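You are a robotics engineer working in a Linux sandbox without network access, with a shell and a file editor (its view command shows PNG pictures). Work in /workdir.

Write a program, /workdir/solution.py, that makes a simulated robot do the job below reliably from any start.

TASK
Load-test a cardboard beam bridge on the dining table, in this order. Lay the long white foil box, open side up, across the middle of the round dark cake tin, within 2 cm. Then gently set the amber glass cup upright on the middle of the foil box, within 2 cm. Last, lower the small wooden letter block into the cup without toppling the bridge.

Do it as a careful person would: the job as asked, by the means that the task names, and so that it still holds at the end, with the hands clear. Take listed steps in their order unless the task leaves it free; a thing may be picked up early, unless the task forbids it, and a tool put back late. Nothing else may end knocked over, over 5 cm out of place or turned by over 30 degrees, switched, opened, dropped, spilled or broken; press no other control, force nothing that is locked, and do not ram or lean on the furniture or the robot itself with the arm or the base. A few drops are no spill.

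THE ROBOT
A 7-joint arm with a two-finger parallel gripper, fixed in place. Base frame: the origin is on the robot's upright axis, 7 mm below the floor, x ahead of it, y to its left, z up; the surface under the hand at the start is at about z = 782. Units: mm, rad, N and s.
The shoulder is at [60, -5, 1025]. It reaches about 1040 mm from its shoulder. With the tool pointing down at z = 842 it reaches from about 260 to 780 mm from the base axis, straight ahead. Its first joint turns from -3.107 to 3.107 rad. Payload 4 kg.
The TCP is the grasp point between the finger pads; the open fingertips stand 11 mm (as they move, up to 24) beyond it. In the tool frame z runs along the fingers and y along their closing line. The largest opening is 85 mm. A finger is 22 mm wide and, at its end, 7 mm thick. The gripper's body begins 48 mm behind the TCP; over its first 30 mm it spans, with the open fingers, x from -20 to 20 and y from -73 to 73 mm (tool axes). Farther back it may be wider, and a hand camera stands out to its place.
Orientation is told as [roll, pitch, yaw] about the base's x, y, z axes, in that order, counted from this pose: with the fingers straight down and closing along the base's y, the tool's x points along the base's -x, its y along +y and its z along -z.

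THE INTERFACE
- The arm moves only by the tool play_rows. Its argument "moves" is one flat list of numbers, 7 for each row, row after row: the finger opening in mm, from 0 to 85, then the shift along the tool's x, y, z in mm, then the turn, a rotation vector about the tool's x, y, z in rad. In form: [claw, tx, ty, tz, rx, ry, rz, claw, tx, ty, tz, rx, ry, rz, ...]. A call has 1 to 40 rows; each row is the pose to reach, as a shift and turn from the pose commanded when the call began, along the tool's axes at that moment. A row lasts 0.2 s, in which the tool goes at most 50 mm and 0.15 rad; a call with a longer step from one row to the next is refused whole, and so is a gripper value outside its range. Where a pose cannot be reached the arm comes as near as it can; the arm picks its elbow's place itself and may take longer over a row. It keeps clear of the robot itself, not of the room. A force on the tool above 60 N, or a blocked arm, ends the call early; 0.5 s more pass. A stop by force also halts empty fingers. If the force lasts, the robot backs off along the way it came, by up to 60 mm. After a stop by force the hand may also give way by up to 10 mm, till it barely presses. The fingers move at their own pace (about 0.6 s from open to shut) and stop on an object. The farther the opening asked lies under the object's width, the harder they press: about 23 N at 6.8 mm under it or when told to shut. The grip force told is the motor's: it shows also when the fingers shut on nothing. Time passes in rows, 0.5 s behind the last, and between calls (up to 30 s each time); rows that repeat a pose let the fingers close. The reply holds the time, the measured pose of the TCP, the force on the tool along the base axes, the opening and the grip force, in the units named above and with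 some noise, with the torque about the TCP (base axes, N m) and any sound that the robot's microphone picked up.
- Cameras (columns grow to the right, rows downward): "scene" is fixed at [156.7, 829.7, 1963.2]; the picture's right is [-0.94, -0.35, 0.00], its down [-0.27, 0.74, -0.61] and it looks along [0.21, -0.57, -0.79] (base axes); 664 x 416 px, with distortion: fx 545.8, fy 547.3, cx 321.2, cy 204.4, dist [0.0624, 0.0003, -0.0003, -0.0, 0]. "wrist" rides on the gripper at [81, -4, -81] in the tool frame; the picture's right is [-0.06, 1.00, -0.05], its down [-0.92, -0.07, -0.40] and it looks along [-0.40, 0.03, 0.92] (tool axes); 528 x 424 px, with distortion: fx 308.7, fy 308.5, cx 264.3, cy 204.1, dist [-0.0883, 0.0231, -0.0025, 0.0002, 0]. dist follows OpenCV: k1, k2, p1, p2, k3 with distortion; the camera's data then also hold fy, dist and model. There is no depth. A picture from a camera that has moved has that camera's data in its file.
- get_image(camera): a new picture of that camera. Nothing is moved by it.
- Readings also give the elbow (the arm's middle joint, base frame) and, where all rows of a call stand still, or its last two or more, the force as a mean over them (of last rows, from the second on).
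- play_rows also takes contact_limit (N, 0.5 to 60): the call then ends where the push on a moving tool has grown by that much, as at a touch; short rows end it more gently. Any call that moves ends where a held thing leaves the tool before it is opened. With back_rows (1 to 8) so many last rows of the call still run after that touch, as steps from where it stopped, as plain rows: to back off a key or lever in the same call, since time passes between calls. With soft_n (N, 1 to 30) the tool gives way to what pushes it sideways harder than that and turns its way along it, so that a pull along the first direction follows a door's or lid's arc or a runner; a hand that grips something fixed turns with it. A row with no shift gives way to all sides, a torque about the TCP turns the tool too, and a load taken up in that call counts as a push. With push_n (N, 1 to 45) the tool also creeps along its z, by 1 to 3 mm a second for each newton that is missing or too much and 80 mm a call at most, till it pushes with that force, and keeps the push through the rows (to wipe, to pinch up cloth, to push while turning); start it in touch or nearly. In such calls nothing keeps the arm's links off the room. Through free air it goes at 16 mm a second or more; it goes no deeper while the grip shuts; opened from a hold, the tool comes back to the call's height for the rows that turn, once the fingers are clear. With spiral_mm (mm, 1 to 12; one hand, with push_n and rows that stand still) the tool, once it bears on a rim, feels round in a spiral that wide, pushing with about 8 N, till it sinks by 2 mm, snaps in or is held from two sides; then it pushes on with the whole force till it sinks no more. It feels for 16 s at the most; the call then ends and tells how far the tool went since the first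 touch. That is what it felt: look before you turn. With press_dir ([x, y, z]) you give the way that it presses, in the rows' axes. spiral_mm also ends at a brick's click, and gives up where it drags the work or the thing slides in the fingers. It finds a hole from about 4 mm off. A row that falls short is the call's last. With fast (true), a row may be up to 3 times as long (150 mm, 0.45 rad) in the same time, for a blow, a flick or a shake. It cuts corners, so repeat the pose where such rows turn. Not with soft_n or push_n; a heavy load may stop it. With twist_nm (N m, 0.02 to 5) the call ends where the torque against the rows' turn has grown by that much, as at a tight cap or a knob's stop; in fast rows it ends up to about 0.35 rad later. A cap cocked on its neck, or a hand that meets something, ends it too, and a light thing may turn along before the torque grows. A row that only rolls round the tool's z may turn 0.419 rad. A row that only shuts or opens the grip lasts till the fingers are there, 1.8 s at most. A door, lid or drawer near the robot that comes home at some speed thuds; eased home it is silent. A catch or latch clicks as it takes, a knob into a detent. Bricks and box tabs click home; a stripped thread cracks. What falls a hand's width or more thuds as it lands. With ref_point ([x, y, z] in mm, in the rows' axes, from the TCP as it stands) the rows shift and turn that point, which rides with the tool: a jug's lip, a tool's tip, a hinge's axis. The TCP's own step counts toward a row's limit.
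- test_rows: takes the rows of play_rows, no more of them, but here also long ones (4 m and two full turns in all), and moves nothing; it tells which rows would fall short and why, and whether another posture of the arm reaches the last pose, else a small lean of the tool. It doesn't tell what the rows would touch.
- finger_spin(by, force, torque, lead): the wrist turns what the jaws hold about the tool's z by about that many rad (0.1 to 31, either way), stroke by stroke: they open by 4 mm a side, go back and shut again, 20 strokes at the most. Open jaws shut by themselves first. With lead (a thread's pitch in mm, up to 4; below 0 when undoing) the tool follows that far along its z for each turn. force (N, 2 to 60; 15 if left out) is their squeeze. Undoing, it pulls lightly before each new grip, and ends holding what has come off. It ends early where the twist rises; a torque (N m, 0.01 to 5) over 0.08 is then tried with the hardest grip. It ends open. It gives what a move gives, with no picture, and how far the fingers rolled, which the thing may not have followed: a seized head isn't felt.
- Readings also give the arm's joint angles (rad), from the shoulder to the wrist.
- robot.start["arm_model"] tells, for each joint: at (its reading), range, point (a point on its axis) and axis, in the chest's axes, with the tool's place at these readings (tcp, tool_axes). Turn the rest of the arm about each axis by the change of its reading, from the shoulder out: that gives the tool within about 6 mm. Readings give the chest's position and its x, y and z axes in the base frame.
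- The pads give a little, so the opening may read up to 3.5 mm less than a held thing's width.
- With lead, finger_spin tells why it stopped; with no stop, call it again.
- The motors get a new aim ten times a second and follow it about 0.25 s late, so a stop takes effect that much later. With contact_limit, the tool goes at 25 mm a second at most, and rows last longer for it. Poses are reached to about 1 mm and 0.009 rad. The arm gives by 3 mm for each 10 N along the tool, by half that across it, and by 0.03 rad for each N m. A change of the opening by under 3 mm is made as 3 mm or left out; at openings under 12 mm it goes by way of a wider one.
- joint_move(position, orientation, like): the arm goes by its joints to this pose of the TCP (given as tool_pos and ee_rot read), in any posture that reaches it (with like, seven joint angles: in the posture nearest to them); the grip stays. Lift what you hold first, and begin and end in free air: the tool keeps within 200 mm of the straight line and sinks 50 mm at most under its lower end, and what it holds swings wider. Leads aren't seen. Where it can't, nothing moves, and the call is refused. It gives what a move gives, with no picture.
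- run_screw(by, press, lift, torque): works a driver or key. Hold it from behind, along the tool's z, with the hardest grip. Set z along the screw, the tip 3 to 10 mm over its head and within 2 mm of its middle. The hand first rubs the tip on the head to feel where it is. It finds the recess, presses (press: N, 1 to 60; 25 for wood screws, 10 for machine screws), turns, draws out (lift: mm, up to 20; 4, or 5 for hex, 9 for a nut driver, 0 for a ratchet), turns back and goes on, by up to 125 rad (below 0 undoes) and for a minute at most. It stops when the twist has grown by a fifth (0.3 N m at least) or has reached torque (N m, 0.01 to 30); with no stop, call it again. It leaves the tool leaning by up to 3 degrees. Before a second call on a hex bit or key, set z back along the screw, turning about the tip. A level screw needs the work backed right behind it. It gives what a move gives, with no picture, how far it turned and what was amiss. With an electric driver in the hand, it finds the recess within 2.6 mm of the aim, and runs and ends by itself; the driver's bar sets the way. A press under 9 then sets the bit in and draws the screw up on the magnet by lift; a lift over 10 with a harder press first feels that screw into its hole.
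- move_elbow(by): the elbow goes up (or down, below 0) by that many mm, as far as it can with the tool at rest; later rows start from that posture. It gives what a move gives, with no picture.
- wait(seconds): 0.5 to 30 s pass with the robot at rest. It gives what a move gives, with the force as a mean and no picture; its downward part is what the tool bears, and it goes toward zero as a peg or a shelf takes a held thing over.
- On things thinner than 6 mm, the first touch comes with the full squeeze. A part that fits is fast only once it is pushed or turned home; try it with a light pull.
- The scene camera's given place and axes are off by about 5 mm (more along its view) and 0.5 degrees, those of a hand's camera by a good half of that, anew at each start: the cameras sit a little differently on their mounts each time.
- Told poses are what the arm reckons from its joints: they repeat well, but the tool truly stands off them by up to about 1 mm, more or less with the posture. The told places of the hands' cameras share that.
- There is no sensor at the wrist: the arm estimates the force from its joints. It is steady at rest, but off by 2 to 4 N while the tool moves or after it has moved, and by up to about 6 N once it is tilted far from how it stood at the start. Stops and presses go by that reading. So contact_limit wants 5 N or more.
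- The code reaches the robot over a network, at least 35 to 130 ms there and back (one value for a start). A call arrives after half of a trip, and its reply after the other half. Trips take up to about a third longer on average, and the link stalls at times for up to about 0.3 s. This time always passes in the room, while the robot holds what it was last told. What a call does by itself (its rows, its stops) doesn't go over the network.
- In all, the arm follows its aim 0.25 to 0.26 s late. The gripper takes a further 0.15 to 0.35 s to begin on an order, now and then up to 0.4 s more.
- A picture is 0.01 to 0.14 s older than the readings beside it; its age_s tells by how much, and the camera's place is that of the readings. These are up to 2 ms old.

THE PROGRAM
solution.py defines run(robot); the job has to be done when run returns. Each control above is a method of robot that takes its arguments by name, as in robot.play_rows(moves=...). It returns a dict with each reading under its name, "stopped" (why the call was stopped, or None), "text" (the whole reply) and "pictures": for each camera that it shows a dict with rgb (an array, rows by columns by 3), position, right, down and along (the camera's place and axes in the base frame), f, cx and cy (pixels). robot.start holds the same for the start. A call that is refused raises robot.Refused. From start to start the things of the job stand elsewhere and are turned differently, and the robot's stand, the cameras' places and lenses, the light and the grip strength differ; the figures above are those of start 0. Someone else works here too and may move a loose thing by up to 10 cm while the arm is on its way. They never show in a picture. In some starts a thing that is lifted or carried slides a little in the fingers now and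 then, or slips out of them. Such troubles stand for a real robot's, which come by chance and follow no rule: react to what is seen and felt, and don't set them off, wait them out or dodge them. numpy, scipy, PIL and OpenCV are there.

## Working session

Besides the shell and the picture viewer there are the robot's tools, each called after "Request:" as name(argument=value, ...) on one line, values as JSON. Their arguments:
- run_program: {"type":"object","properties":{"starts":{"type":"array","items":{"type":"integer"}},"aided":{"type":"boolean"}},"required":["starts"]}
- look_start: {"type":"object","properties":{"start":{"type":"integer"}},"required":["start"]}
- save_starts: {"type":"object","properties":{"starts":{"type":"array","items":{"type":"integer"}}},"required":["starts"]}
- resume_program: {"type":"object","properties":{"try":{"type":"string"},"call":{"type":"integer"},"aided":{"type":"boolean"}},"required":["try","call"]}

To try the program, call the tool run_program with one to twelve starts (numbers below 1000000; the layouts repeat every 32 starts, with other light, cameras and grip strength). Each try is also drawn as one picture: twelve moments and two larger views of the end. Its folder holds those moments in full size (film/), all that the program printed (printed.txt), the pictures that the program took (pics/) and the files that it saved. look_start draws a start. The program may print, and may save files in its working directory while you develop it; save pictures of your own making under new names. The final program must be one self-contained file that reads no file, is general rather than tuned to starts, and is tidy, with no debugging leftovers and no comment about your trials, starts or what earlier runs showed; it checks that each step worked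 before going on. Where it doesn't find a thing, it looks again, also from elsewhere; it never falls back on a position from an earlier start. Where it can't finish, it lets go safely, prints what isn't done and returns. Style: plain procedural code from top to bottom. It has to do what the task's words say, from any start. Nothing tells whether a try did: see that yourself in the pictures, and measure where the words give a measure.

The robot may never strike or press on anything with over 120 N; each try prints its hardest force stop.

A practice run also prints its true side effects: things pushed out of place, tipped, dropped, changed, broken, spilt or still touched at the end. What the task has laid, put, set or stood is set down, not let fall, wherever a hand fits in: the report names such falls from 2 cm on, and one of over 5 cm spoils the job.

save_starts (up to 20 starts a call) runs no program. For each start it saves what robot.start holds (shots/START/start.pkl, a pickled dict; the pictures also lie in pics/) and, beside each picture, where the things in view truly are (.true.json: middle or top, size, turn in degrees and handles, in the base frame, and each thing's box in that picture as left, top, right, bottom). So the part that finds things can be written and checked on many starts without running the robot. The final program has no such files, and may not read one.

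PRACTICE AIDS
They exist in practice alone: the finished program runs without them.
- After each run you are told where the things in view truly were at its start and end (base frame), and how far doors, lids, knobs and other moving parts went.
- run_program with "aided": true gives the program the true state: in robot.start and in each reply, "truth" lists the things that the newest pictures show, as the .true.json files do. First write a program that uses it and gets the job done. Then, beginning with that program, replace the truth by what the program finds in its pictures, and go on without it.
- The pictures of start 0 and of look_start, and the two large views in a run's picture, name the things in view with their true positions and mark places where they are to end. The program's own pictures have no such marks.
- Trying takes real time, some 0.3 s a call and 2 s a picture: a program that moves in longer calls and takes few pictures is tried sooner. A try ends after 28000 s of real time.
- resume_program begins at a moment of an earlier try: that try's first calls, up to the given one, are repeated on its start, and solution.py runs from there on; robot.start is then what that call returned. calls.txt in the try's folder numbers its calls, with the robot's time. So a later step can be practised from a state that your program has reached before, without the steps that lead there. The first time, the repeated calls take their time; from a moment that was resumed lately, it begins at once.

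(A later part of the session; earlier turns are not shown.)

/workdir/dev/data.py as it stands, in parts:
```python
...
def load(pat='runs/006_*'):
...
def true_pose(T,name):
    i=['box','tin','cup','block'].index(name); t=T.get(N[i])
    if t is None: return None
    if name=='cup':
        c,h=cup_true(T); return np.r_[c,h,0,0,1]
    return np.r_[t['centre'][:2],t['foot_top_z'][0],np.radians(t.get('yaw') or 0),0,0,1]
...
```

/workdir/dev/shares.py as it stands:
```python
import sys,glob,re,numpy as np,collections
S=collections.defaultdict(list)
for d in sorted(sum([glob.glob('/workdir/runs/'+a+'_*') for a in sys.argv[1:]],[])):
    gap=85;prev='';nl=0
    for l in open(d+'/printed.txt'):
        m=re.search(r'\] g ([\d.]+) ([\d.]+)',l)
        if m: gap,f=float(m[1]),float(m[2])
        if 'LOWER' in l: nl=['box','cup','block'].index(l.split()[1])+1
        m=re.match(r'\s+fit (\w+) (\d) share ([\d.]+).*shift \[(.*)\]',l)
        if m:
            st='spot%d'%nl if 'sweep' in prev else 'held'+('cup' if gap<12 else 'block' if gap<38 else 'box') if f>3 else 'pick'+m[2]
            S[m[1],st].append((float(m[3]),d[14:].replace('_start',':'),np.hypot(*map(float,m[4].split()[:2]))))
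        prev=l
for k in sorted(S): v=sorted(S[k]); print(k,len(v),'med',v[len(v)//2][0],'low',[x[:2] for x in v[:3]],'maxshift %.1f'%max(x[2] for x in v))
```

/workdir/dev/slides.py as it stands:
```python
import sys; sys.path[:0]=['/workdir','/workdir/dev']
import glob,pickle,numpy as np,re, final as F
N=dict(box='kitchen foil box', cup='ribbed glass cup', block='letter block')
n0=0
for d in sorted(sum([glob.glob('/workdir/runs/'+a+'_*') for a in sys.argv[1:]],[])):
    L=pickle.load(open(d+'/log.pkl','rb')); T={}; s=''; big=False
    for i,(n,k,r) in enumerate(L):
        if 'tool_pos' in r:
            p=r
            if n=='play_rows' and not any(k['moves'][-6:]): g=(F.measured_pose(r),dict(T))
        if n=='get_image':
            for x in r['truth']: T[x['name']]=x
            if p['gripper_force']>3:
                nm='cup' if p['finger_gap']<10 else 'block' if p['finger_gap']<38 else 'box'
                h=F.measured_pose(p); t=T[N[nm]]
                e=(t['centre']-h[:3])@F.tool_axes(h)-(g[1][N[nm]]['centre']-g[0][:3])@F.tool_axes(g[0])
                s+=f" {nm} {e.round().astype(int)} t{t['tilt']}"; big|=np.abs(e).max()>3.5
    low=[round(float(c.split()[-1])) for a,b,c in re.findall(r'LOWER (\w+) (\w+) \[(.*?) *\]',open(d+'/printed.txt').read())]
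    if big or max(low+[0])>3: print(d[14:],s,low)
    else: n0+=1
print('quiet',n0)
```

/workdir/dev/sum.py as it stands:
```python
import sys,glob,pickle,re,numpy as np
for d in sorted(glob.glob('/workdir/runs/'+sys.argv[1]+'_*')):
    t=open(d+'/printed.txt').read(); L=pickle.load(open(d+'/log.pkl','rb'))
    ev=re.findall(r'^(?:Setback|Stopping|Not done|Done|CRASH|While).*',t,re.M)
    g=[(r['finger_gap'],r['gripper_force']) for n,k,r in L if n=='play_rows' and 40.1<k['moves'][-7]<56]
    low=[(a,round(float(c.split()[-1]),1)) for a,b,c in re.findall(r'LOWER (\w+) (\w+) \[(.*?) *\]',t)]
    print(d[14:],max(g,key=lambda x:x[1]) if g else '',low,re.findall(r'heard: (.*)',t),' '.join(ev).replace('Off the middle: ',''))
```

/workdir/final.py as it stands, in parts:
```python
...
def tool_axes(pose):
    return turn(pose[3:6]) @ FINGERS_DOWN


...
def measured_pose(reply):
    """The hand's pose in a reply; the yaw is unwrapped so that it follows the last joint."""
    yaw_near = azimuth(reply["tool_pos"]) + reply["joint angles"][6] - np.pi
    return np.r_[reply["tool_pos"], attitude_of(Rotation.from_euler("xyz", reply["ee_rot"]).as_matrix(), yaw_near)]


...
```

Request:
run_program(starts=[192,204,205,206,207,208,209,210,211,212,213,214], aided=true)

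```text
start 192: the program ran to its end; ended at 180 s after 97 calls; force stops 0; side effects: none; picture: runs/024_start192/film.png
truly, at the start (base frame, mm): kitchen foil box middle [477.0, -51.0, 811.0], turned -106.0 degrees; cake tin middle [548.0, 326.0, 819.0], turned 20.0 degrees; ribbed glass cup middle [605.0, -151.0, 828.0], turned -110.0 degrees; letter block middle [602.0, 49.0, 805.0], turned 159.0 degrees; wooden place mat middle [546.0, -40.0, 785.0], turned -92.0 degrees
truly, at the end (base frame, mm): kitchen foil box middle [551.0, 327.0, 881.0], turned 34.0 degrees; cake tin middle [548.0, 326.0, 819.0], turned 20.0 degrees; ribbed glass cup middle [559.0, 335.0, 946.0], turned 35.0 degrees; letter block middle [546.0, 325.0, 927.0], turned -146.0 degrees
truly, parts that move: left table leaf slides from 0 (shut) to 250 (open) mm: 0 at the start, 0 to 0 on the way, 0 at the end

start 204: the program ran to its end; ended at 154 s after 78 calls; force stops 0; side effects: none; picture: runs/024_start204/film.png
truly, at the start (base frame, mm): kitchen foil box middle [554.0, -26.0, 803.0], turned -100.0 degrees; cake tin middle [571.0, 352.0, 811.0], turned -17.0 degrees; ribbed glass cup middle [677.0, -122.0, 820.0], turned -108.0 degrees; letter block middle [673.0, 83.0, 796.0], turned 52.0 degrees; preserve jar middle [583.0, -328.0, 838.0], turned 178.0 degrees; wooden place mat middle [622.0, -13.0, 776.0], turned -90.0 degrees
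truly, at the end (base frame, mm): kitchen foil box middle [575.0, 354.0, 872.0], turned 34.0 degrees; cake tin middle [571.0, 352.0, 811.0], turned -17.0 degrees; ribbed glass cup middle [580.0, 359.0, 937.0], turned 34.0 degrees; letter block middle [566.0, 349.0, 919.0], turned 125.0 degrees
truly, parts that move: right table leaf slides from 0 (shut) to 250 (open) mm: 0 at the start, 0 to 0 on the way, 0 at the end

start 205: the program ran to its end; ended at 221 s after 115 calls; force stops 0; side effects: none; picture: runs/024_start205/film.png
truly, at the start (base frame, mm): kitchen foil box middle [552.0, 20.0, 798.0], turned -101.0 degrees; cake tin middle [589.0, 414.0, 806.0], turned 162.0 degrees; ribbed glass cup middle [686.0, -70.0, 815.0], turned -108.0 degrees; letter block middle [678.0, 132.0, 791.0], turned 47.0 degrees
truly, at the end (base frame, mm): kitchen foil box middle [593.0, 417.0, 868.0], turned 38.0 degrees; cake tin middle [589.0, 414.0, 806.0], turned 162.0 degrees; ribbed glass cup middle [596.0, 422.0, 933.0], turned 39.0 degrees; letter block middle [583.0, 409.0, 914.0], turned 41.0 degrees

start 206: the program ran to its end; ended at 192 s after 99 calls; force stops 0; side effects: none; picture: runs/024_start206/film.png
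truly, at the start (base frame, mm): kitchen foil box middle [544.0, 74.0, 801.0], turned -101.0 degrees; cake tin middle [527.0, 439.0, 809.0], turned 180.0 degrees; ribbed glass cup middle [687.0, -17.0, 818.0], turned -102.0 degrees; letter block middle [660.0, 184.0, 795.0], turned 120.0 degrees
truly, at the end (base frame, mm): kitchen foil box middle [526.0, 441.0, 871.0], turned 43.0 degrees; cake tin middle [527.0, 439.0, 809.0], turned 180.0 degrees; ribbed glass cup middle [529.0, 448.0, 936.0], turned 43.0 degrees; letter block middle [515.0, 435.0, 917.0], turned 135.0 degrees
truly, parts that move: left table leaf slides from 0 (shut) to 250 (open) mm: 0 at the start, 0 to 0 on the way, 0 at the end

start 207: the program ran to its end; ended at 153 s after 78 calls; force stops 0; side effects: none; picture: runs/024_start207/film.png
truly, at the start (base frame, mm): kitchen foil box middle [483.0, 20.0, 801.0], turned -114.0 degrees; cake tin middle [524.0, 418.0, 809.0], turned -96.0 degrees; ribbed glass cup middle [630.0, -57.0, 818.0], turned -103.0 degrees; letter block middle [604.0, 133.0, 794.0], turned -44.0 degrees; preserve jar middle [557.0, -284.0, 832.0], turned -114.0 degrees; wooden place mat middle [563.0, 44.0, 774.0], turned -85.0 degrees
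truly, at the end (base frame, mm): kitchen foil box middle [526.0, 423.0, 871.0], turned 43.0 degrees; cake tin middle [524.0, 418.0, 809.0], turned -95.0 degrees; ribbed glass cup middle [526.0, 429.0, 936.0], turned 44.0 degrees; letter block middle [513.0, 418.0, 917.0], turned -48.0 degrees
truly, parts that move: right table leaf slides from 0 (shut) to 250 (open) mm: 0 at the start, 0 to 0 on the way, 0 at the end

start 208: the program ran to its end; ended at 184 s after 93 calls; force stops 0; side effects: none; picture: runs/024_start208/film.png
truly, at the start (base frame, mm): kitchen foil box middle [503.0, -24.0, 810.0], turned -84.0 degrees; cake tin middle [550.0, 351.0, 819.0], turned -112.0 degrees; ribbed glass cup middle [637.0, -121.0, 827.0], turned -109.0 degrees; letter block middle [611.0, 83.0, 804.0], turned 71.0 degrees; wooden place mat middle [576.0, -11.0, 784.0], turned -91.0 degrees
truly, at the end (base frame, mm): kitchen foil box middle [552.0, 351.0, 880.0], turned 36.0 degrees; cake tin middle [550.0, 351.0, 819.0], turned -112.0 degrees; ribbed glass cup middle [557.0, 357.0, 945.0], turned 39.0 degrees; letter block middle [543.0, 345.0, 927.0], turned 128.0 degrees
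truly, parts that move: right table leaf slides from 0 (shut) to 250 (open) mm: 0 at the start, 0 to 0 on the way, 0 at the end

start 209: the program ran to its end; ended at 183 s after 93 calls; force stops 0; side effects: none; picture: runs/024_start209/film.png
truly, at the start (base frame, mm): kitchen foil box middle [546.0, 95.0, 809.0], turned -86.0 degrees; cake tin middle [535.0, 460.0, 817.0], turned 4.0 degrees; ribbed glass cup middle [693.0, 17.0, 826.0], turned -102.0 degrees; letter block middle [662.0, 204.0, 803.0], turned -179.0 degrees
truly, at the end (base frame, mm): kitchen foil box middle [535.0, 461.0, 879.0], turned 44.0 degrees; cake tin middle [535.0, 460.0, 817.0], turned 4.0 degrees; ribbed glass cup middle [539.0, 466.0, 944.0], turned 42.0 degrees; letter block middle [526.0, 454.0, 925.0], turned -138.0 degrees
truly, parts that move: right table leaf slides from 0 (shut) to 250 (open) mm: 0 at the start, 0 to 0 on the way, 0 at the end

start 210: the program ran to its end; ended at 156 s after 78 calls; force stops 0; side effects: none; picture: runs/024_start210/film.png
truly, at the start (base frame, mm): kitchen foil box middle [479.0, 61.0, 805.0], turned 94.0 degrees; cake tin middle [466.0, 419.0, 813.0], turned -169.0 degrees; ribbed glass cup middle [628.0, -15.0, 822.0], turned -102.0 degrees; letter block middle [596.0, 183.0, 798.0], turned 47.0 degrees; wooden place mat middle [558.0, 85.0, 778.0], turned -84.0 degrees
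truly, at the end (base frame, mm): kitchen foil box middle [466.0, 421.0, 875.0], turned -135.0 degrees; cake tin middle [466.0, 419.0, 813.0], turned -169.0 degrees; ribbed glass cup middle [476.0, 431.0, 940.0], turned 46.0 degrees; letter block middle [463.0, 419.0, 921.0], turned 46.0 degrees

start 211: the program ran to its end; ended at 187 s after 96 calls; force stops 0; side effects: none; picture: runs/024_start211/film.png
truly, at the start (base frame, mm): kitchen foil box middle [502.0, 65.0, 796.0], turned -102.0 degrees; cake tin middle [568.0, 427.0, 804.0], turned 75.0 degrees; ribbed glass cup middle [656.0, -40.0, 813.0], turned -104.0 degrees; letter block middle [624.0, 176.0, 789.0], turned -48.0 degrees; wooden place mat middle [591.0, 77.0, 769.0], turned -86.0 degrees; juice bottle middle [510.0, -238.0, 877.0], turned 68.0 degrees
truly, at the end (base frame, mm): kitchen foil box middle [569.0, 428.0, 865.0], turned 40.0 degrees; cake tin middle [568.0, 427.0, 804.0], turned 75.0 degrees; ribbed glass cup middle [577.0, 438.0, 930.0], turned 42.0 degrees; letter block middle [564.0, 429.0, 912.0], turned -48.0 degrees
truly, parts that move: right table leaf slides from 0 (shut) to 250 (open) mm: 0 at the start, 0 to 0 on the way, 0 at the end

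start 212: the program ran to its end; ended at 162 s after 78 calls; force stops 0; side effects: none; picture: runs/024_start212/film.png
truly, at the start (base frame, mm): kitchen foil box middle [469.0, 9.0, 802.0], turned -105.0 degrees; cake tin middle [535.0, 372.0, 811.0], turned -13.0 degrees; ribbed glass cup middle [608.0, -111.0, 819.0], turned -111.0 degrees; letter block middle [611.0, 87.0, 796.0], turned -151.0 degrees; wooden place mat middle [561.0, 15.0, 776.0], turned -93.0 degrees
truly, at the end (base frame, mm): kitchen foil box middle [537.0, 374.0, 872.0], turned 38.0 degrees; cake tin middle [535.0, 372.0, 811.0], turned -13.0 degrees; ribbed glass cup middle [541.0, 381.0, 937.0], turned 41.0 degrees; letter block middle [529.0, 370.0, 919.0], turned -138.0 degrees
truly, parts that move: right table leaf slides from 0 (shut) to 250 (open) mm: 0 at the start, 0 to 0 on the way, 0 at the end

start 213: the program ran to its end; ended at 161 s after 78 calls; force stops 0; side effects: none; picture: runs/024_start213/film.png
truly, at the start (base frame, mm): kitchen foil box middle [471.0, 69.0, 795.0], turned -97.0 degrees; cake tin middle [510.0, 423.0, 803.0], turned -175.0 degrees; ribbed glass cup middle [622.0, -18.0, 812.0], turned -103.0 degrees; letter block middle [598.0, 180.0, 788.0], turned -52.0 degrees
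truly, at the end (base frame, mm): kitchen foil box middle [512.0, 427.0, 864.0], turned 44.0 degrees; cake tin middle [511.0, 424.0, 803.0], turned -175.0 degrees; ribbed glass cup middle [517.0, 434.0, 929.0], turned 43.0 degrees; letter block middle [504.0, 424.0, 911.0], turned -48.0 degrees
truly, parts that move: right table leaf slides from 0 (shut) to 250 (open) mm: 0 at the start, 0 to 0 on the way, 0 at the end

start 214: the program ran to its end; ended at 184 s after 96 calls; force stops 0; side effects: none; picture: runs/024_start214/film.png
truly, at the start (base frame, mm): kitchen foil box middle [553.0, -47.0, 805.0], turned 73.0 degrees; cake tin middle [602.0, 345.0, 814.0], turned 17.0 degrees; ribbed glass cup middle [676.0, -149.0, 823.0], turned -112.0 degrees; letter block middle [668.0, 50.0, 799.0], turned 16.0 degrees
truly, at the end (base frame, mm): kitchen foil box middle [603.0, 348.0, 876.0], turned -148.0 degrees; cake tin middle [602.0, 346.0, 814.0], turned 18.0 degrees; ribbed glass cup middle [612.0, 355.0, 941.0], turned 36.0 degrees; letter block middle [599.0, 347.0, 922.0], turned 37.0 degrees
```

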